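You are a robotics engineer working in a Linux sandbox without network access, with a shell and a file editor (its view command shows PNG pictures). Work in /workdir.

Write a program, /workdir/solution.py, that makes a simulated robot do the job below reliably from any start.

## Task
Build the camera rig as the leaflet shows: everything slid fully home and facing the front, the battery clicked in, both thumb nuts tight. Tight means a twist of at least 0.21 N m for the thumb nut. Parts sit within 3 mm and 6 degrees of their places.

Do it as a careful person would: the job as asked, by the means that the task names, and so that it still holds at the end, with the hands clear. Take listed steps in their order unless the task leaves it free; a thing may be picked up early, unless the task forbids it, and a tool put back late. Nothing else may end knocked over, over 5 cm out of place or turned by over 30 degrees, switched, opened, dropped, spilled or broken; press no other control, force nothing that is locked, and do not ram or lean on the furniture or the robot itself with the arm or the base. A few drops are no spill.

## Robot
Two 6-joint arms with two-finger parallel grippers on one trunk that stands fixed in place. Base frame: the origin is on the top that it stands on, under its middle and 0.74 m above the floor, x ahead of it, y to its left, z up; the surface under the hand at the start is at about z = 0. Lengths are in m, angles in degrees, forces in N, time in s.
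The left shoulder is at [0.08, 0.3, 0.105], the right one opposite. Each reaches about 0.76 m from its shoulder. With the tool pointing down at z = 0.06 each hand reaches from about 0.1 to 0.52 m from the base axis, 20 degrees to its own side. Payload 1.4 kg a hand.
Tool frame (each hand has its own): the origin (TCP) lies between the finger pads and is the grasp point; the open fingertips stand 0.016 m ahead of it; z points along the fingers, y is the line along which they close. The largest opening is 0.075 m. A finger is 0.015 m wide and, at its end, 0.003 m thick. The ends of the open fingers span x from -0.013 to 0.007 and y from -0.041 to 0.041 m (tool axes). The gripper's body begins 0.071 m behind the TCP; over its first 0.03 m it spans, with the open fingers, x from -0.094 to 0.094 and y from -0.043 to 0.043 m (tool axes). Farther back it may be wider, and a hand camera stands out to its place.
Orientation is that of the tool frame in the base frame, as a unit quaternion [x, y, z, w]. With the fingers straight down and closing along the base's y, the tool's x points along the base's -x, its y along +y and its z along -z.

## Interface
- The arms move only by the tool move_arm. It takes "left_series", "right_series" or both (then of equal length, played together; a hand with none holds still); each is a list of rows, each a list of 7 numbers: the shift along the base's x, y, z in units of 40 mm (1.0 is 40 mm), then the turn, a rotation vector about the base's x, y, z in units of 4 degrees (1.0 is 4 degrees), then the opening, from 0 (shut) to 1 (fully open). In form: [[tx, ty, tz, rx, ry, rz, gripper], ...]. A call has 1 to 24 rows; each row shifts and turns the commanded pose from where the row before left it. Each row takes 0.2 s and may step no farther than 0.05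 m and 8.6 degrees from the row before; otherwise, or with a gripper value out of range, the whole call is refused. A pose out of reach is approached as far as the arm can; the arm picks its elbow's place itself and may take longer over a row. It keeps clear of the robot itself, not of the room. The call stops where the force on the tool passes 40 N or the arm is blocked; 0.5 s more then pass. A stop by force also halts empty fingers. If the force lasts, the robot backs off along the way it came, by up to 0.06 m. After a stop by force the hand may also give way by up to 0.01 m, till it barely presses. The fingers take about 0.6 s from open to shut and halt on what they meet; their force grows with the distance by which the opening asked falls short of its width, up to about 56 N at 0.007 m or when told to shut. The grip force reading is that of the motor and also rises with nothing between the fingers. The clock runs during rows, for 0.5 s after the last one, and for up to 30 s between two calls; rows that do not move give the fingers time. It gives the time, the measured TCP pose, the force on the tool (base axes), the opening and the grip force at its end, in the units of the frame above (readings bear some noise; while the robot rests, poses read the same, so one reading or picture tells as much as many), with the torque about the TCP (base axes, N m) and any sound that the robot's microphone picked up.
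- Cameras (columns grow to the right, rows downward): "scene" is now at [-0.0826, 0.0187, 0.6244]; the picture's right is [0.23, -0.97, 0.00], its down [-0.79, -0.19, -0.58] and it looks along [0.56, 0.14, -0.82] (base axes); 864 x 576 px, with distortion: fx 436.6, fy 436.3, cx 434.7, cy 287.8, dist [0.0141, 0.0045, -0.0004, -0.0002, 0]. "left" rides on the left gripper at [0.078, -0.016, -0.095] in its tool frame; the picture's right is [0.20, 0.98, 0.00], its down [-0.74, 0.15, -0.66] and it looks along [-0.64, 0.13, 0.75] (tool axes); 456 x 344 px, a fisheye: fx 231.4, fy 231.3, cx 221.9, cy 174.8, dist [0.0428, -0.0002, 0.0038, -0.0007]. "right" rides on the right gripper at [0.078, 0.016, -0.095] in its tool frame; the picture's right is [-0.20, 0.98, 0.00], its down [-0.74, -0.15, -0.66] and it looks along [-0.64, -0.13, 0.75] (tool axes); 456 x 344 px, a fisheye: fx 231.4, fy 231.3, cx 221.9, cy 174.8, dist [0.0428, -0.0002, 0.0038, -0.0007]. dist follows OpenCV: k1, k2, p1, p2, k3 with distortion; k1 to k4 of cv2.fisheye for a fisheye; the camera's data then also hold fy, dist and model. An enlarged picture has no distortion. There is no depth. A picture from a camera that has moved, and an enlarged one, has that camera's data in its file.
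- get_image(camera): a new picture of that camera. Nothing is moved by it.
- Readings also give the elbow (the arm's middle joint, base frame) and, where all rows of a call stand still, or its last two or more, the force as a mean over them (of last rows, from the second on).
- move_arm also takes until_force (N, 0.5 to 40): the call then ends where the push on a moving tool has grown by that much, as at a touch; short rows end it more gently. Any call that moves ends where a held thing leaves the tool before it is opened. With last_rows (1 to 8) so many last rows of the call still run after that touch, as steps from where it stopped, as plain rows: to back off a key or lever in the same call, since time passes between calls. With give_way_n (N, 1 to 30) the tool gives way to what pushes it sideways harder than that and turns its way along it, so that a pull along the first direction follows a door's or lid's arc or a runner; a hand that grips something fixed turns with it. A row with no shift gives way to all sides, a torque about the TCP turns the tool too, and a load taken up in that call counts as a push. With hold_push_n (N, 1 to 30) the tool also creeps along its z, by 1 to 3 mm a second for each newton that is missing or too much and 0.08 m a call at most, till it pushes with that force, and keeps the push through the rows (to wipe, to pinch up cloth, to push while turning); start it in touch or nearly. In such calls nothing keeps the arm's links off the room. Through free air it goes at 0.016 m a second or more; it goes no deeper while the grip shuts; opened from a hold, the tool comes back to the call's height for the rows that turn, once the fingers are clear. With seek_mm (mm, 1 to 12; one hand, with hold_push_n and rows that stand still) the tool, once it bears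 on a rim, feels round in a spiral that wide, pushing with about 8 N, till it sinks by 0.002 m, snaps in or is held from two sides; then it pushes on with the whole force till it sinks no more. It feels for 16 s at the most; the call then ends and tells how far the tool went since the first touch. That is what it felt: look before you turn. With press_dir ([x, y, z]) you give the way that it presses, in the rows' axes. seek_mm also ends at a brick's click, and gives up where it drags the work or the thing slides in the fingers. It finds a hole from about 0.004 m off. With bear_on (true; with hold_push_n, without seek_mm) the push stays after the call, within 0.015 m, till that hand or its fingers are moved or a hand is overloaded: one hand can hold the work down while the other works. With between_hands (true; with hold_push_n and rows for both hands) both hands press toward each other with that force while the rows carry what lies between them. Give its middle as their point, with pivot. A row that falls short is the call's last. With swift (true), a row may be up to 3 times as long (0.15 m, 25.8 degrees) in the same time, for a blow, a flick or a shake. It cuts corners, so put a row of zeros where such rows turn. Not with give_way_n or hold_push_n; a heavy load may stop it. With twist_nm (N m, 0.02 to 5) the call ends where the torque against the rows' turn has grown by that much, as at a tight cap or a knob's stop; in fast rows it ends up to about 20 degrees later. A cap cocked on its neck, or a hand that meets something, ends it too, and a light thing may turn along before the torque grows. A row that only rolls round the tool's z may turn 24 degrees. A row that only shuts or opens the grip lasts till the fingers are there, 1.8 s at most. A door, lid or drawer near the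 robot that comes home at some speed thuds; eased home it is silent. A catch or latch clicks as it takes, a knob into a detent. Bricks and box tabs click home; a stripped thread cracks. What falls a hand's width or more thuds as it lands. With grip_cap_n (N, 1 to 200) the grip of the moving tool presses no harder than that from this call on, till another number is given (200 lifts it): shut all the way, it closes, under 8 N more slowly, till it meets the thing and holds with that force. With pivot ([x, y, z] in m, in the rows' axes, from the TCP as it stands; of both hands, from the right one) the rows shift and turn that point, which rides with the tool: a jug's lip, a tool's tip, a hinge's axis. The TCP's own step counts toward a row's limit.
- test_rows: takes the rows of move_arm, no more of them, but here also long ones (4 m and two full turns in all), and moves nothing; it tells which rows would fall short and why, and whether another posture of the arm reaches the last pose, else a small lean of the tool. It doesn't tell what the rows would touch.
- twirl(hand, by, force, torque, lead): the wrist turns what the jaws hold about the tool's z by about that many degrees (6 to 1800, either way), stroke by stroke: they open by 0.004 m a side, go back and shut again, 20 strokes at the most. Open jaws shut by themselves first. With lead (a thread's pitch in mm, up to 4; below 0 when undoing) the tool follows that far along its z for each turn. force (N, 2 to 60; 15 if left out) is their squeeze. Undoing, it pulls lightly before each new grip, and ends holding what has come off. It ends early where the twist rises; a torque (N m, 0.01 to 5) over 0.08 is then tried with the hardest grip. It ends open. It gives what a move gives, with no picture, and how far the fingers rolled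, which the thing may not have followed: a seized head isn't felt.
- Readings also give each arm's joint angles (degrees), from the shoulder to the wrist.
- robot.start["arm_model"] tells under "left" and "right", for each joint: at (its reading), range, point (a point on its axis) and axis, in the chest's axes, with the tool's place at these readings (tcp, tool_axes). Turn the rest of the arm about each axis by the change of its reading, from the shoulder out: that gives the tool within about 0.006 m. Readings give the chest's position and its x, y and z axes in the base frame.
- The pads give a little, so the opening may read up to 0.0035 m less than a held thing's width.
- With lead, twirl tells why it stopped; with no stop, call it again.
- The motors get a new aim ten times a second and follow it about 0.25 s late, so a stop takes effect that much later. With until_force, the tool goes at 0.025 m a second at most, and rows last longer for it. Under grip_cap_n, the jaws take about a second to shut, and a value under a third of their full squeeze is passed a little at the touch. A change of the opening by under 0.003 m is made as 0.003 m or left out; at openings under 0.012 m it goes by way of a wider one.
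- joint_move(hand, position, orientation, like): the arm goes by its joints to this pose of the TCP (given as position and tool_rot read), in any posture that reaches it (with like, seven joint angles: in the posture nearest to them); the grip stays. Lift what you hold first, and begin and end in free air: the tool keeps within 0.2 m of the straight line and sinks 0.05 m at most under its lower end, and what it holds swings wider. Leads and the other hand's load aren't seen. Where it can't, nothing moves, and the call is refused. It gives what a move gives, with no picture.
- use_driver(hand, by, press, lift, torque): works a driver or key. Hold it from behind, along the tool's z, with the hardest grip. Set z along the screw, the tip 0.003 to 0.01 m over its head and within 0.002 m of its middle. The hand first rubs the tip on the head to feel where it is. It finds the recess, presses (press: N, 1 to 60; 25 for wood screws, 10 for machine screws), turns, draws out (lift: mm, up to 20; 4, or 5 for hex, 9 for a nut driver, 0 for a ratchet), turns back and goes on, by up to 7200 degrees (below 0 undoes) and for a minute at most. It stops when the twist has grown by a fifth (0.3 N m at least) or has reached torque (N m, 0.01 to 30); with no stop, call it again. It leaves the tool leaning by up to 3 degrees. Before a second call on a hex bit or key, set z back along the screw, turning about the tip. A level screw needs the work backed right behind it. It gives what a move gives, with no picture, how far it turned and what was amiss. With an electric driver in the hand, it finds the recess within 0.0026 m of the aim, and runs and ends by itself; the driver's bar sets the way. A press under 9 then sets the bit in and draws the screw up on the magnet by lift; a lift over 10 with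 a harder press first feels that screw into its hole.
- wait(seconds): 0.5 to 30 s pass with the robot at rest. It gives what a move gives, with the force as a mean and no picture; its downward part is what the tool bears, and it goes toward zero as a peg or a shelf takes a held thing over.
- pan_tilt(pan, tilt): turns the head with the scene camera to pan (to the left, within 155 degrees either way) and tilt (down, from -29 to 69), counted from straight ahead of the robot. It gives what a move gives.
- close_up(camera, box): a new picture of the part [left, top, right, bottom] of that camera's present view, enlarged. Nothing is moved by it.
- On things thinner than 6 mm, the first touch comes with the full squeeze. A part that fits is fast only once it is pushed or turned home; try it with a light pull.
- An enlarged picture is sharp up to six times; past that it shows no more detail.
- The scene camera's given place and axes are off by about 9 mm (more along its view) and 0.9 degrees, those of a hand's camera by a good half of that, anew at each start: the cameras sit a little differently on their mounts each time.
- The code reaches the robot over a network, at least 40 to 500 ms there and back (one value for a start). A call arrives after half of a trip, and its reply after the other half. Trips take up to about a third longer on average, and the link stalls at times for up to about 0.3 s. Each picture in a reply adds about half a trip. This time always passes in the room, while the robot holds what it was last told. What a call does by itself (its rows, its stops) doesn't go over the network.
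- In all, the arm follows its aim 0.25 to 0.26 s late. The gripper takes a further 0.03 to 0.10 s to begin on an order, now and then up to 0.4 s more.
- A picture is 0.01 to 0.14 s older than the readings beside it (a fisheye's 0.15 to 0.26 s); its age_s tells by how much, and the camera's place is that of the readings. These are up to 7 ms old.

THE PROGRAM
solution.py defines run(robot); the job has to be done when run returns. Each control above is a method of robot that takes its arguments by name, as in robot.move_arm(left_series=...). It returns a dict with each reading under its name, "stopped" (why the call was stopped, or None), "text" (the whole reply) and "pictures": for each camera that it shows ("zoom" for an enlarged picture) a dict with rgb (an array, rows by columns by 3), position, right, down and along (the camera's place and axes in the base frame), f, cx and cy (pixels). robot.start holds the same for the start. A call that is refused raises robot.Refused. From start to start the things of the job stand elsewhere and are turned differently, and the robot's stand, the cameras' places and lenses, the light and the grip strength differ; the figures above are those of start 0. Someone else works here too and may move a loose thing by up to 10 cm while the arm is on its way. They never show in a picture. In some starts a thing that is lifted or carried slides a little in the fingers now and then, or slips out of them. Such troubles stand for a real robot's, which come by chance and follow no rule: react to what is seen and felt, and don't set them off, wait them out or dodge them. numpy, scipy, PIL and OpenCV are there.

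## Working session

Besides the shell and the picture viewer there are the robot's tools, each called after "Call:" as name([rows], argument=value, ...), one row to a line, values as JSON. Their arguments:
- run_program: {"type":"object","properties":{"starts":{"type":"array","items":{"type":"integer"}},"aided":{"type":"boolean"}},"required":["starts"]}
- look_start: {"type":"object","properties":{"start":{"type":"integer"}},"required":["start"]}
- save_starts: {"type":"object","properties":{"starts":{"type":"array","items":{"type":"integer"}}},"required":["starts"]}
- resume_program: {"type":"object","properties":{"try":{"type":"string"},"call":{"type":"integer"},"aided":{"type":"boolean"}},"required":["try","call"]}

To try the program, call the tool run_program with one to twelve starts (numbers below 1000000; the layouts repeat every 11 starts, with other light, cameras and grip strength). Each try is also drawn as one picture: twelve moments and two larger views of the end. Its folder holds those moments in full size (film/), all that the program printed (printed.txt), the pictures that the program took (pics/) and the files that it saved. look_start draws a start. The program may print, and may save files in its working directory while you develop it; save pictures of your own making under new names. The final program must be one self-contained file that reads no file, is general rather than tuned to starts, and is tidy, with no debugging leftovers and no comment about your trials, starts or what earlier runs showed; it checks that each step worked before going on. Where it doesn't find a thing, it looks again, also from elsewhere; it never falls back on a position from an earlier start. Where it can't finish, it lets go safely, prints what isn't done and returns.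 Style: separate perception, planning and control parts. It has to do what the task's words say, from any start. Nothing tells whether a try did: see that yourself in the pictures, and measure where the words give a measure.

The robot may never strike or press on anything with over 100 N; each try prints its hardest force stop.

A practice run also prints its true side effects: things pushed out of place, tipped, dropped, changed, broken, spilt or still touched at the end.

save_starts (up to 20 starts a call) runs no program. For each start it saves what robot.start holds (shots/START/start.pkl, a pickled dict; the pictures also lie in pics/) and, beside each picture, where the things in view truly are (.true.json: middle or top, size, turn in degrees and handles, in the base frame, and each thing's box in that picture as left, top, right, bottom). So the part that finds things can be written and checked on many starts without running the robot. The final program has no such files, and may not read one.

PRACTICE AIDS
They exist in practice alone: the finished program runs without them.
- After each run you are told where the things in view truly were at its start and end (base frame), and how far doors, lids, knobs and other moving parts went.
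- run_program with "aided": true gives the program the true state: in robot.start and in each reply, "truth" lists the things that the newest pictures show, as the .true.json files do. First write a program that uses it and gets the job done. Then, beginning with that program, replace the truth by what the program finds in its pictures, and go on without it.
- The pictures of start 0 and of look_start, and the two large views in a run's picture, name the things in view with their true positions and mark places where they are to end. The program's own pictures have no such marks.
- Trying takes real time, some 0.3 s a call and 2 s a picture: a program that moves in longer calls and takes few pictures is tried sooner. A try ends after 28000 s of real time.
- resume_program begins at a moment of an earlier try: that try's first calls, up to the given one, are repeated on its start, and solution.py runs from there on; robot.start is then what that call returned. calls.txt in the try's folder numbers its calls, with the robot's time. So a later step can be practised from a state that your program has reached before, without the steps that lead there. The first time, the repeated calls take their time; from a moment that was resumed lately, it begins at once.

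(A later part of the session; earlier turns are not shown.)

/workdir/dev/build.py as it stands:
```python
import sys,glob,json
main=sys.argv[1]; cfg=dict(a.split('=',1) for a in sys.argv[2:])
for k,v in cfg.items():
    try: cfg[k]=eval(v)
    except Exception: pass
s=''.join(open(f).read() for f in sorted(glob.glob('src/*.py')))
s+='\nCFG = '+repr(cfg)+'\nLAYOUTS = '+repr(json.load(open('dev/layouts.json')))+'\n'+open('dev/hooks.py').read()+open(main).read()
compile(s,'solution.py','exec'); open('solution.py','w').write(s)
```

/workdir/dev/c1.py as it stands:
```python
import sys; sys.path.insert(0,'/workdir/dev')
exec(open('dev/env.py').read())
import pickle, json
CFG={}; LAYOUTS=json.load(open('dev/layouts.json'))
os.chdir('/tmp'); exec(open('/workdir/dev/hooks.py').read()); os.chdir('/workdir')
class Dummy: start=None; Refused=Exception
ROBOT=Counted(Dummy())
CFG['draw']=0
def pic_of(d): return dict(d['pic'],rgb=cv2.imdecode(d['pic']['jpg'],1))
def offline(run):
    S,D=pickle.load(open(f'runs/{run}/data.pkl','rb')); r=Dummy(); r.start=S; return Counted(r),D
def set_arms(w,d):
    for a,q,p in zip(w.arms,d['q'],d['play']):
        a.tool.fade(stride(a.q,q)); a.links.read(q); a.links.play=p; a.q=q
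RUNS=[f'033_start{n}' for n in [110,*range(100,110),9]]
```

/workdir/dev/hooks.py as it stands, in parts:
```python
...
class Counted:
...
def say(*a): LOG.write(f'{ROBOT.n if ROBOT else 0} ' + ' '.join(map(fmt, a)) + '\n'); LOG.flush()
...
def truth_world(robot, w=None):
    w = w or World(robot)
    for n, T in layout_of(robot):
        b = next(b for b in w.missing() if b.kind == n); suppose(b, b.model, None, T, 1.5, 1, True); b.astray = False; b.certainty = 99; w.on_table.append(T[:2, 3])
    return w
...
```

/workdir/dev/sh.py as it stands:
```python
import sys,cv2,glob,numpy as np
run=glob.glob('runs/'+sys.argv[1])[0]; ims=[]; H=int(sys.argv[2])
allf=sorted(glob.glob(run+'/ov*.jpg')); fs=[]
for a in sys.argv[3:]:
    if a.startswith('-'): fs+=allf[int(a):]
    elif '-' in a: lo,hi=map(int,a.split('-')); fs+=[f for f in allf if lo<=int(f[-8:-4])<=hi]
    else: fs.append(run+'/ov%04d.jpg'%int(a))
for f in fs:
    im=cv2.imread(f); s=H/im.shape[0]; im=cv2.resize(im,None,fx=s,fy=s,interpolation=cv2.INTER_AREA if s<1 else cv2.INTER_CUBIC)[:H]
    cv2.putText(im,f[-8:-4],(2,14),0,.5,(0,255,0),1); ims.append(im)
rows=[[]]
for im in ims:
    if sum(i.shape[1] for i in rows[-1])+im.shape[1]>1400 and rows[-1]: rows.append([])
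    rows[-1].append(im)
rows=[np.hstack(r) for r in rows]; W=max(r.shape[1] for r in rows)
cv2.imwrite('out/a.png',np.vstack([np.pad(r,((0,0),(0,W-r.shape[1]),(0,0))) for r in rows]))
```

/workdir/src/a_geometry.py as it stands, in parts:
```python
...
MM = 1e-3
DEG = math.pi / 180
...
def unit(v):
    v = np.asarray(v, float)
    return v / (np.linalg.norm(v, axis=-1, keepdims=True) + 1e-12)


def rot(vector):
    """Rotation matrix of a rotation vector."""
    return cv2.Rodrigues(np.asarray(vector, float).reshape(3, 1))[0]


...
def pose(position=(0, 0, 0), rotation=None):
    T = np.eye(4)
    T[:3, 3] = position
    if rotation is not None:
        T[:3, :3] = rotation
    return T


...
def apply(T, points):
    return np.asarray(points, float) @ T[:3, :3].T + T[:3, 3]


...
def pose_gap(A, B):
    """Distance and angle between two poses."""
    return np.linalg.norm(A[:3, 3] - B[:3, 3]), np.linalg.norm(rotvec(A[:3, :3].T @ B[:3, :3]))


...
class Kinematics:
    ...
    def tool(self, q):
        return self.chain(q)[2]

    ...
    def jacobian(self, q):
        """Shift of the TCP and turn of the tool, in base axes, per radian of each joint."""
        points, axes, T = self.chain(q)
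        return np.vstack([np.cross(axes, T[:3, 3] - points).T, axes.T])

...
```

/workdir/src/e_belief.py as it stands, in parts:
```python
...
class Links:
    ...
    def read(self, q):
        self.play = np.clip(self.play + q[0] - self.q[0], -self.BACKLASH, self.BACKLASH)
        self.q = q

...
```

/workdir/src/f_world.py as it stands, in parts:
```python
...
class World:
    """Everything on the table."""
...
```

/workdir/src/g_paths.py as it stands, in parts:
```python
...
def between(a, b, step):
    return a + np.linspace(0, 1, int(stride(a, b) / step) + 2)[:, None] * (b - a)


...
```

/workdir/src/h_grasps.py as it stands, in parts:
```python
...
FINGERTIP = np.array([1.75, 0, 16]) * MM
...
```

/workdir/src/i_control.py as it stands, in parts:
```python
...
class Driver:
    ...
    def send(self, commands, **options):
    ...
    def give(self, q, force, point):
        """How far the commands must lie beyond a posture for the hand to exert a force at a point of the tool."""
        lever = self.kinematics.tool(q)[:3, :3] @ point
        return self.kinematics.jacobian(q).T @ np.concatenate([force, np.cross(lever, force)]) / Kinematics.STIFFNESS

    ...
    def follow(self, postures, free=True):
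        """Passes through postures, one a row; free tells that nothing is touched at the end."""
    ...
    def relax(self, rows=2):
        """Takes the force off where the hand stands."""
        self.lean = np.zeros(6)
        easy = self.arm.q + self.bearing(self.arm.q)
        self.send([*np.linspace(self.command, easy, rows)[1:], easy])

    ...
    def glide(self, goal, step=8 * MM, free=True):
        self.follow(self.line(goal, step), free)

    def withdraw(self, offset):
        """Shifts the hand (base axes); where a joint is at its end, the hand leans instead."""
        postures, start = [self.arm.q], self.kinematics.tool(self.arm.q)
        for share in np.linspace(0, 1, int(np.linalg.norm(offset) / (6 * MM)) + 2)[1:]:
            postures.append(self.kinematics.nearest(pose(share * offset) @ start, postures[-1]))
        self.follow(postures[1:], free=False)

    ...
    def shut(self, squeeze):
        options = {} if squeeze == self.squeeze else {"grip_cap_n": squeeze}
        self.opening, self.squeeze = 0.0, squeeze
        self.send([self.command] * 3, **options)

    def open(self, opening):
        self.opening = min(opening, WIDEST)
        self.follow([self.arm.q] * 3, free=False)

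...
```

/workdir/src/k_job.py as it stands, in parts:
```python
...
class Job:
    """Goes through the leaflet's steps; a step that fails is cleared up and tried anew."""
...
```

Call:
resume_program(try="037_start110", call=128)

```text
start 110: the program ran to its end; ended at 323 s after 55 calls; force stops 0; side effects: vr camera is still touched; vr battery is still touched; picture: runs/038_start110/film.png
truly, at the start (base frame, m): rig stand middle [0.434, 0.018, 0.082], turned -137.0 degrees; compact camera middle [0.584, 0.206, 0.035], turned 171.0 degrees; lens hood middle [0.675, 0.124, 0.025], turned -105.0 degrees; wooden grip middle [0.452, 0.317, 0.048], turned -145.0 degrees; wooden grip middle [0.341, -0.185, 0.048], turned -126.0 degrees; top bar middle [0.207, 0.221, 0.009], turned -118.0 degrees; camera light middle [0.25, -0.198, 0.03], turned 55.0 degrees; colour filter middle [0.278, 0.066, 0.034], turned -164.0 degrees; shotgun microphone middle [0.19, -0.059, 0.024], turned 45.0 degrees; foam windshield middle [0.115, 0.043, 0.015], turned 119.0 degrees; camera battery middle [0.435, 0.208, 0.022], turned -126.0 degrees; thumb nut middle [0.359, 0.131, 0.008], turned -115.0 degrees; thumb nut middle [0.284, -0.093, 0.008], turned 44.0 degrees; filter holder middle [0.278, 0.066, 0.011], turned -164.0 degrees; rig leaflet middle [0.575, -0.151, 0.273], turned -135.0 degrees
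truly, at the end (base frame, m): rig stand middle [0.434, 0.018, 0.082], turned -137.0 degrees; compact camera middle [0.419, 0.034, 0.075], turned -137.0 degrees; lens hood middle [0.675, 0.124, 0.025], turned -105.0 degrees; wooden grip middle [0.341, -0.185, 0.048], turned -126.0 degrees; top bar middle [0.207, 0.221, 0.009], turned -118.0 degrees; camera light middle [0.25, -0.198, 0.03], turned 55.0 degrees; colour filter middle [0.278, 0.066, 0.034], turned -164.0 degrees; shotgun microphone middle [0.19, -0.059, 0.024], turned 45.0 degrees; foam windshield middle [0.115, 0.043, 0.015], turned 119.0 degrees; camera battery middle [0.411, 0.002, 0.114], turned -137.0 degrees; thumb nut middle [0.359, 0.131, 0.008], turned -115.0 degrees; thumb nut middle [0.284, -0.093, 0.008], turned 44.0 degrees; filter holder middle [0.278, 0.066, 0.011], turned -164.0 degrees; rig leaflet middle [0.575, -0.151, 0.273], turned -135.0 degrees
```

```bash
cd /workdir && ls runs | tail -2; sed -n '/SAVED click/,$p' runs/038*/log.txt | grep -v "  see" | cut -c1-420
```

```text
037_start110
038_start110
162 SAVED click162
168 steps 20 ok [ 0.8 -3.6 17. ] [0.6, 6.0, 3.8, 8.5, 7.1, 2.2] -5.786 80.57
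169 steps 23 ok [-0.2 -3.3 19.2] [0.6, 6.9, 4.0, 9.9, 8.5, 2.5] -7.922 90.04
170 steps 26 ok [-1.  -3.4 20.3] [1.0, 7.5, 5.1, 10.9, 9.2, 2.8] -8.846 100.7
171 steps 29 ok [ 2.  -5.9 26.4] [1.0, 8.5, 5.5, 11.6, 10.5, 2.9] -9.494 109.9
172 steps 32 ok [-1.8 -4.4 26.5] [1.2, 8.9, 6.0, 11.6, 11.5, 3.3] -14.16 115.4
173 steps 35 ok [ 0.7 -7.8 31.4] [1.4, 10.0, 6.3, 11.8, 12.3, 3.6] -14.85 123.6
174 TROUBLE the left arm was stopped: stopped in row 3 (left hand): the arm was blocked (hand on something outside); the commanded pose is now the measured one
174    SEND from [-36.0, 48.0, 56.0, 88.0, 4.0, -1.0] to [-36.0, 48.0, 57.0, 93.0, 6.0, -1.0] 3 at [-37.0, 36.0, 49.0, 75.0, -10.0, -5.0] [ 1.4 -0.7  5.9]
174 steps STOP clock: 304.7 | left_position: [0.4044, 0.0018, 0.157] | left_tool_rot: [0.28, 0.942, -0.138, 0.127] | left_contact_force: [1.4, -0.7, 5.9] | left_mean force: [-1.49, -6.2, 33.2] | left_ft_torque: [-0.04, 0.04, -0.02] | left_gripper_width: 0.0 | left_grasp_force: 29.6 | left_joint angles: [36.9, 36.4, 0.0, 49.5, 74.7, 80.4, 5.4] | left_elbow: [0.201, 0.1941, 0.318] | right_position: [-0.0134, -0.4954, 0
178 TROUBLE the left arm was stopped: stopped in row 13 (left hand): the arm was blocked (hand on something outside); the commanded pose is now the measured one
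178    SEND from [-35.0, 37.0, 50.0, 73.0, -13.0, -6.0] to [-36.0, 55.0, 61.0, 98.0, 16.0, 2.0] 20 at [-37.0, 37.0, 49.0, 77.0, -9.0, -5.0] [ 1.4 -0.7  6.9]
178 ramp STOP clock: 312.9 | left_position: [0.3996, 0.0088, 0.1541] | left_tool_rot: [0.279, 0.946, -0.124, 0.113] | left_contact_force: [1.4, -0.7, 6.9] | left_ft_torque: [0.04, 0.03, -0.03] | left_gripper_width: 0.0 | left_grasp_force: 29.9 | left_joint angles: [36.9, 36.6, 0.0, 49.3, 76.8, 81.3, 5.3] | left_elbow: [0.2021, 0.193, 0.3172] | right_position: [-0.0134, -0.4954, 0.2333] | right_tool_rot: [0.795, 0.551
182 TROUBLE the left arm was stopped: stopped in row 10 (left hand): the arm was blocked (hand on something outside); the commanded pose is now the measured one
182    SEND from [-35.0, 37.0, 50.0, 73.0, -13.0, -6.0] to [-36.0, 56.0, 61.0, 90.0, 15.0, 1.0] 10 at [-37.0, 41.0, 51.0, 82.0, -4.0, -4.0] [ 2.1 -0.3  4.9]
182 fast STOP clock: 321.3 | left_position: [0.3904, 0.0336, 0.1161] | left_tool_rot: [0.282, 0.957, -0.055, 0.045] | left_contact_force: [2.1, -0.3, 4.9] | left_ft_torque: [-0.13, 0.02, 0.09] | left_gripper_width: 0.0 | left_grasp_force: 29.4 | left_joint angles: [36.8, 40.6, 0.0, 50.8, 81.5, 85.9, 4.2] | left_elbow: [0.2141, 0.1849, 0.3051] | right_position: [-0.0134, -0.4954, 0.2333] | right_tool_rot: [0.795, 0.55
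183 FINISHED ['camera'] cpu 4 08:16:38
```

```bash
cd /workdir && cat > dev/x2.py <<'EOF'
def run(robot):
    global ROBOT
    ROBOT = Counted(robot)
    job = Job(ROBOT); w = truth_world(robot, job.world); arm = w.arms[1]; d = job.drivers[arm]
    d.shut(20)
    def at(r, lean, z):
        R = rot(Z * -20 * DEG) @ rot(-Y * lean * DEG) @ rot(math.pi * Y)
        return pose(arm.kinematics.base + rot(Z * -20 * DEG) @ [r, 0, z], R) @ pose(-FINGERTIP)
    for r, lean in ((0.36, 10), (0.5, 10), (0.56, 10), (0.42, 35), (0.42, 25)):
        d.glide(at(r, lean, 0.04), 0.02, free=False); d.glide(at(r, lean, -0.008), 4 * MM, free=False)
        q0 = arm.q; say('CASE', r, lean, (q0 / DEG).round().tolist())
        try:
            for fs in [[5, 10, 15]] + [[f] * 2 for f in range(18, 60, 2)]:
                d.send([q0 + d.give(q0, -f * Z, FINGERTIP) for f in fs])
                last = (fs[-1], d.force, ((d.command - arm.q) / DEG).round(1).tolist(), pose_gap(*arm.kinematics.tool(np.array([arm.q, d.command])))[0] / MM, pose_gap(*arm.kinematics.tool(np.array([arm.q, d.command])))[1] / DEG)
            d.relax(5)
        except Trouble as t: pass
        say('LAST OK', *last)
        d.withdraw(0.04 * Z)
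    for r, lean in ((0.5, 10), (0.5, 22)):
        d.glide(at(r, lean, 0.04), 0.02, free=False); d.glide(at(r, lean, -0.008), 4 * MM, free=False)
        for i in range(4):
            rep = ROBOT.move_arm(right_series=[[0] * 7] * 10, hold_push_n=30, press_dir=[0, 0, -1], bear_on=True)
            say('PUSH', rep['stopped'], rep['right_contact_force'], rep['right_position'], rep['clock'], [l for l in rep['text'].split('\n') if not l.startswith(('left', 'right_', 'clock', 'chest', 'head'))])
        ROBOT.move_arm(right_series=[[0, 0, 1, 0, 0, 0, 0]] * 4); 
        break
EOF
python3 dev/build.py dev/x2.py
```

```text
(no output)
```

Call:
run_program(starts=[110], aided=true)

```text
start 110: the program crashed; ended at 29 s after 20 calls; force stops 1, the hardest at 40 N; side effects: none; picture: runs/039_start110/film.png
truly, at the start (base frame, m): rig stand middle [0.434, 0.018, 0.082], turned -137.0 degrees; compact camera middle [0.584, 0.206, 0.035], turned 171.0 degrees; lens hood middle [0.675, 0.124, 0.025], turned -105.0 degrees; wooden grip middle [0.452, 0.317, 0.048], turned -145.0 degrees; wooden grip middle [0.341, -0.185, 0.048], turned -126.0 degrees; top bar middle [0.207, 0.221, 0.009], turned -118.0 degrees; camera light middle [0.25, -0.198, 0.03], turned 55.0 degrees; colour filter middle [0.278, 0.066, 0.034], turned -164.0 degrees; shotgun microphone middle [0.19, -0.059, 0.024], turned 45.0 degrees; foam windshield middle [0.115, 0.043, 0.015], turned 119.0 degrees; camera battery middle [0.435, 0.208, 0.022], turned -126.0 degrees; thumb nut middle [0.359, 0.131, 0.008], turned -115.0 degrees; thumb nut middle [0.284, -0.093, 0.008], turned 44.0 degrees; filter holder middle [0.278, 0.066, 0.011], turned -164.0 degrees; rig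 leaflet middle [0.575, -0.151, 0.273], turned -135.0 degrees
truly, at the end (base frame, m): rig stand middle [0.434, 0.018, 0.082], turned -137.0 degrees; compact camera middle [0.584, 0.206, 0.035], turned 171.0 degrees; lens hood middle [0.675, 0.124, 0.025], turned -105.0 degrees; wooden grip middle [0.452, 0.317, 0.048], turned -145.0 degrees; wooden grip middle [0.341, -0.185, 0.048], turned -126.0 degrees; top bar middle [0.207, 0.221, 0.009], turned -118.0 degrees; camera light middle [0.25, -0.198, 0.03], turned 55.0 degrees; colour filter middle [0.278, 0.066, 0.034], turned -164.0 degrees; shotgun microphone middle [0.19, -0.059, 0.024], turned 45.0 degrees; foam windshield middle [0.115, 0.043, 0.015], turned 119.0 degrees; camera battery middle [0.435, 0.208, 0.022], turned -126.0 degrees; thumb nut middle [0.359, 0.131, 0.008], turned -115.0 degrees; thumb nut middle [0.284, -0.093, 0.008], turned 44.0 degrees; filter holder middle [0.278, 0.066, 0.011], turned -164.0 degrees; rig leaflet middle [0.575, -0.151, 0.273], turned -135.0 degrees
Traceback (most recent call last):
  File "solution.py", line 3480, in run
    d.glide(at(r, lean, 0.04), 0.02, free=False); d.glide(at(r, lean, -0.008), 4 * MM, free=False)
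    ~~~~~~~^^^^^^^^^^^^^^^^^^^^^^^^^^^^^^^^^^^^^
  File "solution.py", line 2609, in glide
    self.follow(self.line(goal, step), free)
                ~~~~~~~~~^^^^^^^^^^^^
  File "solution.py", line 2606, in line
    return self.posture(np.array([blend(start, goal, (i + 1) / count) for i in range(count)]))
           ~~~~~~~~~~~~^^^^^^^^^^^^^^^^^^^^^^^^^^^^^^^^^^^^^^^^^^^^^^^^^^^^^^^^^^^^^^^^^^^^^^^
  File "solution.py", line 2587, in posture
    raise Trouble(f"a pose is out of the {self.arm.hand} arm's reach")
<run_path>.Trouble: a pose is out of the right arm's reach
```

```bash
cd /workdir && cut -c1-420 runs/039*/log.txt; python3 dev/sh.py '038*' 300 -1 2>/dev/null; ls runs/038*/film | head -20
```

```text
3 CASE 0.36 10 [-20.0, 23.0, 101.0, 46.0, -0.0, -0.0]
19 TROUBLE the right arm was stopped: stopped in row 2 (right hand): the force on the tool passed its limit at 40 N (the readings are from after the stop); the commanded pose is now the measured one
19    SEND from [-20.0, 34.0, 108.0, 46.0, 0.0, -0.0] to [-20.0, 34.0, 108.0, 46.0, 0.0, -0.0] 2 at [-20.0, 23.0, 101.0, 46.0, -0.0, -0.0] [0.3 0.1 6.8]
19 LAST OK 44 [-0.5  0.1 38.1] [0.0, 9.5, 7.0, 0.0, 0.3, 0.1] 97.77 16.45
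20 TROUBLE a pose is out of the right arm's reach
00_0s.png
01_23s.png
02_36s.png
03_85s.png
04_106s.png
05_128s.png
06_145s.png
07_173s.png
08_209s.png
09_254s.png
10_283s.png
11_323s.png
```

```bash
cd /workdir && sed -i 's/((0.36, 10), (0.5, 10), (0.56, 10), (0.42, 35), (0.42, 25))/((0.47, 10), (0.5, 17), (0.55, 28), (0.42, 35), (0.42, 22))/; s/for r, lean in ((0.5, 10), (0.5, 22)):/for r, lean in ((0.5, 18),):/' dev/x2.py && python3 dev/build.py dev/x2.py
```

```text
(no output)
```

Call:
run_program(starts=[110], aided=true)

```text
start 110: the program crashed; ended at 8 s after 2 calls; force stops 0; side effects: none; picture: runs/040_start110/film.png
truly, at the start (base frame, m): rig stand middle [0.434, 0.018, 0.082], turned -137.0 degrees; compact camera middle [0.584, 0.206, 0.035], turned 171.0 degrees; lens hood middle [0.675, 0.124, 0.025], turned -105.0 degrees; wooden grip middle [0.452, 0.317, 0.048], turned -145.0 degrees; wooden grip middle [0.341, -0.185, 0.048], turned -126.0 degrees; top bar middle [0.207, 0.221, 0.009], turned -118.0 degrees; camera light middle [0.25, -0.198, 0.03], turned 55.0 degrees; colour filter middle [0.278, 0.066, 0.034], turned -164.0 degrees; shotgun microphone middle [0.19, -0.059, 0.024], turned 45.0 degrees; foam windshield middle [0.115, 0.043, 0.015], turned 119.0 degrees; camera battery middle [0.435, 0.208, 0.022], turned -126.0 degrees; thumb nut middle [0.359, 0.131, 0.008], turned -115.0 degrees; thumb nut middle [0.284, -0.093, 0.008], turned 44.0 degrees; filter holder middle [0.278, 0.066, 0.011], turned -164.0 degrees; rig leaflet middle [0.575, -0.151, 0.273], turned -135.0 degrees
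truly, at the end (base frame, m): rig stand middle [0.434, 0.018, 0.082], turned -137.0 degrees; compact camera middle [0.584, 0.206, 0.035], turned 171.0 degrees; lens hood middle [0.675, 0.124, 0.025], turned -105.0 degrees; wooden grip middle [0.452, 0.317, 0.048], turned -145.0 degrees; wooden grip middle [0.341, -0.185, 0.048], turned -126.0 degrees; top bar middle [0.207, 0.221, 0.009], turned -118.0 degrees; camera light middle [0.25, -0.198, 0.03], turned 55.0 degrees; colour filter middle [0.278, 0.066, 0.034], turned -164.0 degrees; shotgun microphone middle [0.19, -0.059, 0.024], turned 45.0 degrees; foam windshield middle [0.115, 0.043, 0.015], turned 119.0 degrees; camera battery middle [0.435, 0.208, 0.022], turned -126.0 degrees; thumb nut middle [0.359, 0.131, 0.008], turned -115.0 degrees; thumb nut middle [0.284, -0.093, 0.008], turned 44.0 degrees; filter holder middle [0.278, 0.066, 0.011], turned -164.0 degrees; rig leaflet middle [0.575, -0.151, 0.273], turned -135.0 degrees
Traceback (most recent call last):
  File "solution.py", line 3480, in run
    d.glide(at(r, lean, 0.04), 0.02, free=False); d.glide(at(r, lean, -0.008), 4 * MM, free=False)
    ~~~~~~~^^^^^^^^^^^^^^^^^^^^^^^^^^^^^^^^^^^^^
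  File "solution.py", line 2609, in glide
    self.follow(self.line(goal, step), free)
    ~~~~~~~~~~~^^^^^^^^^^^^^^^^^^^^^^^^^^^^^
  File "solution.py", line 2549, in follow
    self.send(commands + commands[-1:])
    ~~~~~~~~~^^^^^^^^^^^^^^^^^^^^^^^^^^
  File "solution.py", line 3374, in _sd
    try: _send(s, commands, **o)
         ~~~~~^^^^^^^^^^^^^^^^^^
  File "solution.py", line 2496, in send
    raise Trouble(f"the {hand} arm was stopped: {reply['stopped'] or 'out of reach'}")
<run_path>.Trouble: the right arm was stopped: stopped in row 8 (right hand): the arm was blocked (forearm on something outside); the commanded pose is now the measured one
```

```bash
cd /workdir && cut -c1-520 runs/040*/log.txt | sed 's/; the commanded pose is now the measured one//'
```

```text
2 TROUBLE the right arm was stopped: stopped in row 8 (right hand): the arm was blocked (forearm on something outside)
2    SEND from [-16.0, 24.0, 75.0, 81.0, -0.0, -16.0] to [-20.0, 49.0, 50.0, 70.0, -1.0, 0.0] 9 at [-18.0, 37.0, 59.0, 88.0, 0.0, -4.0] [ 2.9 -0.4  2.7]
```

```bash
cd /workdir && sed -i 's/Z \* -20 \* DEG/Z * -40 * DEG/g; s/    d.shut(20)/    d.shut(20); d.follow(between(arm.q, arm.q * [0,1,1,1,1,0] + [-40 * DEG,0,0,0,0,0], 0.02))/' dev/x2.py && python3 dev/build.py dev/x2.py
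```

```text
(no output)
```

Call:
run_program(starts=[110], aided=true)

```text
start 110: the program crashed; ended at 10 s after 3 calls; force stops 0; side effects: none; picture: runs/041_start110/film.png
truly, at the start (base frame, m): rig stand middle [0.434, 0.018, 0.082], turned -137.0 degrees; compact camera middle [0.584, 0.206, 0.035], turned 171.0 degrees; lens hood middle [0.675, 0.124, 0.025], turned -105.0 degrees; wooden grip middle [0.452, 0.317, 0.048], turned -145.0 degrees; wooden grip middle [0.341, -0.185, 0.048], turned -126.0 degrees; top bar middle [0.207, 0.221, 0.009], turned -118.0 degrees; camera light middle [0.25, -0.198, 0.03], turned 55.0 degrees; colour filter middle [0.278, 0.066, 0.034], turned -164.0 degrees; shotgun microphone middle [0.19, -0.059, 0.024], turned 45.0 degrees; foam windshield middle [0.115, 0.043, 0.015], turned 119.0 degrees; camera battery middle [0.435, 0.208, 0.022], turned -126.0 degrees; thumb nut middle [0.359, 0.131, 0.008], turned -115.0 degrees; thumb nut middle [0.284, -0.093, 0.008], turned 44.0 degrees; filter holder middle [0.278, 0.066, 0.011], turned -164.0 degrees; rig leaflet middle [0.575, -0.151, 0.273], turned -135.0 degrees
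truly, at the end (base frame, m): rig stand middle [0.434, 0.018, 0.082], turned -137.0 degrees; compact camera middle [0.584, 0.206, 0.035], turned 171.0 degrees; lens hood middle [0.675, 0.124, 0.025], turned -105.0 degrees; wooden grip middle [0.452, 0.317, 0.048], turned -145.0 degrees; wooden grip middle [0.341, -0.185, 0.048], turned -126.0 degrees; top bar middle [0.207, 0.221, 0.009], turned -118.0 degrees; camera light middle [0.25, -0.198, 0.03], turned 55.0 degrees; colour filter middle [0.278, 0.066, 0.034], turned -164.0 degrees; shotgun microphone middle [0.19, -0.059, 0.024], turned 45.0 degrees; foam windshield middle [0.115, 0.043, 0.015], turned 119.0 degrees; camera battery middle [0.435, 0.208, 0.022], turned -126.0 degrees; thumb nut middle [0.359, 0.131, 0.008], turned -115.0 degrees; thumb nut middle [0.284, -0.093, 0.008], turned 44.0 degrees; filter holder middle [0.278, 0.066, 0.011], turned -164.0 degrees
Traceback (most recent call last):
  File "solution.py", line 3480, in run
    d.glide(at(r, lean, 0.04), 0.02, free=False); d.glide(at(r, lean, -0.008), 4 * MM, free=False)
    ~~~~~~~^^^^^^^^^^^^^^^^^^^^^^^^^^^^^^^^^^^^^
  File "solution.py", line 2609, in glide
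    self.follow(self.line(goal, step), free)
    ~~~~~~~~~~~^^^^^^^^^^^^^^^^^^^^^^^^^^^^^
  File "solution.py", line 2549, in follow
    self.send(commands + commands[-1:])
    ~~~~~~~~~^^^^^^^^^^^^^^^^^^^^^^^^^^
  File "solution.py", line 3374, in _sd
    try: _send(s, commands, **o)
         ~~~~~^^^^^^^^^^^^^^^^^^
  File "solution.py", line 2496, in send
    raise Trouble(f"the {hand} arm was stopped: {reply['stopped'] or 'out of reach'}")
<run_path>.Trouble: the right arm was stopped: stopped in row 4 (right hand): the arm was blocked (forearm on something outside); the commanded pose is now the measured one
```

```bash
cd /workdir && cut -c1-520 runs/041*/log.txt | sed 's/; the commanded pose is now the measured one//'
```

```text
3 TROUBLE the right arm was stopped: stopped in row 4 (right hand): the arm was blocked (forearm on something outside)
3    SEND from [-40.0, 25.0, 75.0, 81.0, -1.0, 0.0] to [-40.0, 49.0, 50.0, 70.0, -0.0, 0.0] 9 at [-40.0, 26.0, 71.0, 88.0, -0.0, 0.0] [ 2.4 -1.5  2.1]
```

```bash
cd /workdir && sed -i 's/-40 \* DEG/-5 * DEG/g' dev/x2.py && python3 dev/build.py dev/x2.py
```

```text
(no output)
```

Call:
run_program(starts=[104], aided=true)

```text
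start 104: the program ran to its end; ended at 99 s after 59 calls; force stops 0; side effects: none; picture: runs/042_start104/film.png
truly, at the start (base frame, m): rig stand middle [0.427, 0.301, 0.082], turned -89.0 degrees; compact camera middle [0.453, 0.545, 0.035], turned -3.0 degrees; lens hood middle [0.278, 0.607, 0.025], turned -20.0 degrees; wooden grip middle [0.416, 0.763, 0.048], turned 52.0 degrees; wooden grip middle [0.181, 0.18, 0.048], turned 27.0 degrees; top bar middle [0.202, 0.373, 0.009], turned -82.0 degrees; camera light middle [0.465, 0.039, 0.03], turned 14.0 degrees; colour filter middle [0.382, 0.075, 0.034], turned -85.0 degrees; shotgun microphone middle [0.317, 0.048, 0.024], turned 13.0 degrees; foam windshield middle [0.483, -0.107, 0.015], turned 158.0 degrees; camera battery middle [0.356, 0.533, 0.008], turned 6.0 degrees; thumb nut middle [0.411, 0.463, 0.008], turned -126.0 degrees; thumb nut middle [0.292, 0.268, 0.008], turned 46.0 degrees; filter holder middle [0.382, 0.075, 0.011], turned -85.0 degrees
truly, at the end (base frame, m): rig stand middle [0.427, 0.301, 0.082], turned -89.0 degrees; compact camera middle [0.453, 0.545, 0.035], turned -3.0 degrees; lens hood middle [0.278, 0.607, 0.025], turned -20.0 degrees; wooden grip middle [0.416, 0.763, 0.048], turned 52.0 degrees; wooden grip middle [0.181, 0.18, 0.048], turned 27.0 degrees; top bar middle [0.202, 0.373, 0.009], turned -82.0 degrees; camera light middle [0.465, 0.039, 0.03], turned 14.0 degrees; colour filter middle [0.382, 0.075, 0.034], turned -85.0 degrees; shotgun microphone middle [0.317, 0.048, 0.024], turned 13.0 degrees; foam windshield middle [0.483, -0.107, 0.015], turned 158.0 degrees; camera battery middle [0.356, 0.533, 0.008], turned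 6.0 degrees; thumb nut middle [0.411, 0.463, 0.008], turned -126.0 degrees; thumb nut middle [0.292, 0.268, 0.008], turned 46.0 degrees
```

```bash
cd /workdir && cut -c1-520 runs/042*/log.txt | sed 's/; the commanded pose is now the measured one//'
```

```text
4 CASE 0.47 10 [-5.0, 48.0, 60.0, 61.0, -0.0, 0.0]
15 TROUBLE the right arm was stopped: stopped in row 2 (right hand): the arm was blocked (hand on something outside)
15    SEND from [-5.0, 59.0, 66.0, 62.0, -0.0, 0.0] to [-5.0, 60.0, 67.0, 62.0, -0.0, 0.0] 2 at [-5.0, 48.0, 60.0, 61.0, -0.0, 0.0] [0.9 1.  5.1]
15 LAST OK 34 [-1.4 -0.1 29.8] [0.0, 9.9, 5.5, 1.1, 0.0, -0.0] 108.1 16.5
18 CASE 0.5 17 [-5.0, 47.0, 62.0, 54.0, -0.0, -0.0]
27 TROUBLE the right arm was stopped: stopped in row 2 (right hand): the arm was blocked (hand on something outside)
27    SEND from [-5.0, 58.0, 68.0, 65.0, 0.0, -0.0] to [-5.0, 58.0, 68.0, 65.0, 0.0, -0.0] 2 at [-5.0, 48.0, 60.0, 55.0, -0.0, -0.0] [2.2 0.  6.2]
27 LAST OK 30 [ 4.1 -0.2 28.2] [0.1, 8.4, 6.8, 8.7, 0.2, 0.0] 123.5 23.86
30 CASE 0.55 28 [-5.0, 48.0, 62.0, 43.0, 0.0, 0.0]
32 TROUBLE the right arm was stopped: stopped in row 2 (right hand): the arm was blocked (hand on something outside)
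32    SEND from [-5.0, 54.0, 65.0, 56.0, 0.0, -0.0] to [-5.0, 55.0, 66.0, 58.0, 0.0, -0.0] 2 at [-5.0, 49.0, 60.0, 45.0, 0.0, 0.0] [ 0.7 -1.   3.9]
32 LAST OK 15 [ 4.4 -0.8 15.7] [-0.0, 4.5, 5.1, 10.3, 0.1, -0.0] 102.2 19.93
35 CASE 0.42 35 [-5.0, 15.0, 117.0, 15.0, -0.0, -0.0]
36 TROUBLE the right arm was stopped: stopped in row 6 (right hand): the arm was blocked (hand on something outside)
36    SEND from [-5.0, 17.0, 119.0, 9.0, -0.0, -0.0] to [-5.0, 19.0, 121.0, 33.0, -0.0, -0.0] 3 at [-5.0, 15.0, 116.0, 15.0, -0.0, -0.0] [0.9 0.6 1.5]
36 LAST OK 15 [ 4.4 -0.8 15.7] [-0.0, 4.5, 5.1, 10.3, 0.1, -0.0] 102.2 19.93
39 CASE 0.42 22 [-5.0, 24.0, 100.0, 37.0, 0.0, -0.0]
51 TROUBLE the right arm was stopped: stopped in row 2 (right hand): the arm was blocked (hand on something outside)
51    SEND from [-5.0, 34.0, 107.0, 54.0, 0.0, -0.0] to [-5.0, 35.0, 107.0, 54.0, 0.0, -0.0] 2 at [-5.0, 25.0, 99.0, 38.0, -0.0, -0.0] [-0.4 -0.7  8.4]
51 LAST OK 36 [ 5.6  0.4 33.2] [0.0, 8.3, 7.4, 14.9, 0.3, -0.1] 139.9 30.55
55 PUSH None [-7.6, 0.0, 23.9] [0.5421, -0.3428, 0.014] 89.8 ["right joints allow a turn about the tool's z of: [120.0, -120.0]", 'stops so far: 5']
56 PUSH None [-8.4, 1.2, 29.1] [0.5421, -0.3429, 0.0127] 92.4 ["right joints allow a turn about the tool's z of: [120.0, -120.0]", 'stops so far: 5']
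57 PUSH None [-9.0, 1.7, 29.5] [0.5414, -0.3427, 0.0099] 95 ["right joints allow a turn about the tool's z of: [120.0, -120.0]", 'stops so far: 5']
58 PUSH None [-7.2, 1.6, 30.7] [0.5414, -0.3429, 0.0085] 97.7 ["right joints allow a turn about the tool's z of: [120.0, -120.0]", 'stops so far: 5']
```

```bash
cd /workdir && python3 - <<'EOF'
exec(open('/workdir/dev/c1.py').read())
r,D=offline(RUNS[0]); w=World(r); k=w.arms[1].kinematics
for q,d,f in (([-5,48.5,60,61,0,0],[0,9.9,5.5,1.1,0,0],36/34),([-5,49,61,56,0,0],[0.1,8.4,6.8,8.7,.2,0],32/30),([-5,49,60,45,0,0],[0,4.5,5.1,10.3,.1,0],18/15),([-5,15,116,15,0,0],[0,3,4,15,0,0],1.2),([-5,25,99,38,0,0],[0,8.3,7.4,14.9,.3,0],38/36),([-37,37,49,76,-10,-5],[1.4,10,6.3,11.8,12.3,3.6],38/35),([-20,24,101,46,0,0],[0,9.5,7,0,.3,.1],46/44)):
    q,d=np.array(q)*DEG,np.array(d)*DEG
    out=[]
    for s in (1,f):
        g=(k.tool(q+s*d)-k.tool(q))[:3,3]*1e3; lin=k.jacobian(q)[:3]@d*s*1e3
        out.append(f'{g.round()} |{np.linalg.norm(g):.0f}| toolz {g@k.tool(q)[:3,2]:.0f} lin {lin.round()}')
    print(*out,sep='  ->  ')
EOF
```

```text
[-57.   5. -93.] |109| toolz 81 lin [ -46.    4. -102.]  ->  [-61.   5. -98.] |115| toolz 85 lin [ -48.    4. -108.]
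[-92.   9. -81.] |123| toolz 56 lin [ -83.    9. -102.]  ->  [-99.  10. -85.] |131| toolz 58 lin [ -89.    9. -109.]
[-78.   7. -66.] |103| toolz 25 lin [-72.   7. -81.]  ->  [-95.   9. -76.] |122| toolz 26 lin [-86.   8. -97.]
[-93.   8. -51.] |106| toolz -10 lin [-86.   8. -69.]  ->  [-113.   10.  -57.] |126| toolz -16 lin [-104.    9.  -82.]
[-126.   12.  -62.] |141| toolz 20 lin [-118.   11.  -98.]  ->  [-133.   13.  -64.] |148| toolz 19 lin [-125.   12. -104.]
[-28.  81. -91.] |125| toolz 55 lin [ -15.   72. -119.]  ->  [-31.  88. -96.] |134| toolz 57 lin [ -16.   79. -129.]
[-62.  24. -72.] |98| toolz 61 lin [-53.  20. -84.]  ->  [-65.  25. -75.] |103| toolz 63 lin [-55.  21. -88.]
```

```bash
cd /workdir && cat > dev/x2.py <<'EOF'
def run(robot):
    global ROBOT
    ROBOT = Counted(robot)
    job = Job(ROBOT); w = truth_world(robot, job.world); arm = w.arms[1]; d = job.drivers[arm]
    d.shut(20); d.follow(between(arm.q, arm.q * [0,1,1,1,1,0] + [-5 * DEG,0,0,0,0,0], 0.02))
    def at(r, lean, z):
        R = rot(Z * -5 * DEG) @ rot(-Y * lean * DEG) @ rot(math.pi * Y)
        return pose(arm.kinematics.base + rot(Z * -5 * DEG) @ [r, 0, z], R) @ pose(-FINGERTIP)
    def tell(name): say(name, d.force, 'q', (arm.q / DEG).round(1).tolist(), 'cmd-q', ((d.command - arm.q) / DEG).round(1).tolist(), 'tip', apply(arm.tool.pose(), FINGERTIP) * 1e3, ROBOT.last['clock'], ROBOT.last.get('right_mean force'))
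    for r, lean, mode in ((0.5, 17, 'gap'), (0.5, 17, 'down'), (0.53, 25, 'gap'), (0.5, 17, 'way')):
        d.glide(at(r, lean, 0.04), 0.02, free=False); d.glide(at(r, lean, -0.008), 4 * MM, free=False)
        q0 = arm.q; tell('CASE ' + mode)
        def level(f): return q0 + d.give(q0, -f * Z, FINGERTIP)
        way = unit((arm.kinematics.tool(level(35)) - arm.kinematics.tool(level(30)))[:3, 3]) if mode == 'gap' else -Z
        opts = dict(hold_push_n=30, press_dir=way.tolist()) if mode != 'way' else dict(give_way_n=30)
        try:
            d.send([level(f) for f in (5, 10, 15, 18, 18)]); tell('plain')
            d.send([level(f) for f in (22, 26, 30, 33, 33, 33)], **opts); tell('push33')
            d.send([d.command] * 3); tell('still')
            d.send([level(f) for f in (35, 38, 41, 41, 41)], **opts); tell('push41')
            d.send([d.command] * 3); tell('still')
        except Trouble as t: say(ROBOT.last['text'][-300:])
        d.command = arm.q.copy()
        try:
            d.withdraw(0.04 * Z); tell('up')
        except Trouble: pass
        rep = ROBOT.joint_move(hand='right', position=[0.45, -0.335, 0.15], orientation=[0, 1, 0, 0]); w.read(rep); d.command = arm.q.copy(); tell('reset')
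EOF
python3 dev/build.py dev/x2.py
```

```text
(no output)
```

Call:
run_program(starts=[104], aided=true)

```text
start 104: the program crashed; ended at 18 s after 8 calls; force stops 0; side effects: none; picture: runs/043_start104/film.png
truly, at the start (base frame, m): rig stand middle [0.427, 0.301, 0.082], turned -89.0 degrees; compact camera middle [0.453, 0.545, 0.035], turned -3.0 degrees; lens hood middle [0.278, 0.607, 0.025], turned -20.0 degrees; wooden grip middle [0.416, 0.763, 0.048], turned 52.0 degrees; wooden grip middle [0.181, 0.18, 0.048], turned 27.0 degrees; top bar middle [0.202, 0.373, 0.009], turned -82.0 degrees; camera light middle [0.465, 0.039, 0.03], turned 14.0 degrees; colour filter middle [0.382, 0.075, 0.034], turned -85.0 degrees; shotgun microphone middle [0.317, 0.048, 0.024], turned 13.0 degrees; foam windshield middle [0.483, -0.107, 0.015], turned 158.0 degrees; camera battery middle [0.356, 0.533, 0.008], turned 6.0 degrees; thumb nut middle [0.411, 0.463, 0.008], turned -126.0 degrees; thumb nut middle [0.292, 0.268, 0.008], turned 46.0 degrees; filter holder middle [0.382, 0.075, 0.011], turned -85.0 degrees
truly, at the end (base frame, m): rig stand middle [0.427, 0.301, 0.082], turned -89.0 degrees; compact camera middle [0.453, 0.545, 0.035], turned -3.0 degrees; lens hood middle [0.278, 0.607, 0.025], turned -20.0 degrees; wooden grip middle [0.416, 0.763, 0.048], turned 52.0 degrees; wooden grip middle [0.181, 0.18, 0.048], turned 27.0 degrees; top bar middle [0.202, 0.373, 0.009], turned -82.0 degrees; camera light middle [0.465, 0.039, 0.03], turned 14.0 degrees; colour filter middle [0.382, 0.075, 0.034], turned -85.0 degrees; shotgun microphone middle [0.317, 0.048, 0.024], turned 13.0 degrees; foam windshield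 middle [0.483, -0.107, 0.015], turned 158.0 degrees; camera battery middle [0.356, 0.533, 0.008], turned 6.0 degrees; thumb nut middle [0.411, 0.463, 0.008], turned -126.0 degrees; thumb nut middle [0.292, 0.268, 0.008], turned 46.0 degrees
Traceback (most recent call last):
  File "solution.py", line 3497, in run
    rep = ROBOT.joint_move(hand='right', position=[0.45, -0.335, 0.15], orientation=[0, 1, 0, 0]); w.read(rep); d.command = arm.q.copy(); tell('reset')
  File "solution.py", line 3321, in g
    r = f(**k); s.n += 1; s.last = r
Refused: it found no way there; nothing moved
```

```bash
cd /workdir && cut -c1-320 runs/043*/log.txt | sed 's/; the commanded pose is now the measured one//'
```

```text
4 CASE gap [5.3 0.  6.9] q [-5.1, 47.5, 61.5, 53.2, -0.1, 0.3] cmd-q [0.2, 1.2, 1.1, -1.5, -0.2, -0.3] tip [ 557.35 -344.5     0.76] 12.5 None
5 plain [ 2.5 -0.4 15.4] q [-5.2, 47.8, 61.6, 53.7, -0.1, 0.3] cmd-q [0.1, 5.9, 3.5, 6.6, 0.0, 0.0] tip [ 553.71 -344.19   -2.85] 14.2 None
6 TROUBLE the right arm was stopped: stopped in row 6 (right hand): the arm was blocked (hand on something outside)
6    SEND from [-5.0, 54.0, 65.0, 60.0, -0.0, 0.0] to [-5.0, 59.0, 68.0, 66.0, -0.0, 0.0] 6 at [-5.0, 42.0, 71.0, 44.0, -0.0, 0.0] [-6.7  0.9  3.6]
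6  -120.0]
chest position: [0.0001, -0.0, 0.1049]
chest axes: [[1.0, -0.0001, 0.0001], [0.0001, 1.0, -0.0001], [-0.0001, 0.0001, 1.0]]
head pan, tilt: [24.2, 45.7]
stops so far: 1
stopped in row 6 (right hand): the arm was blocked (hand on something outside)
7 up [-4.  -0.1 -1.4] q [-5.1, 42.4, 62.9, 55.1, -0.1, 0.3] cmd-q [-0.1, -1.6, 0.8, -2.1, 0.0, 0.0] tip [ 549.72 -343.86   34.81] 18.3 None
```

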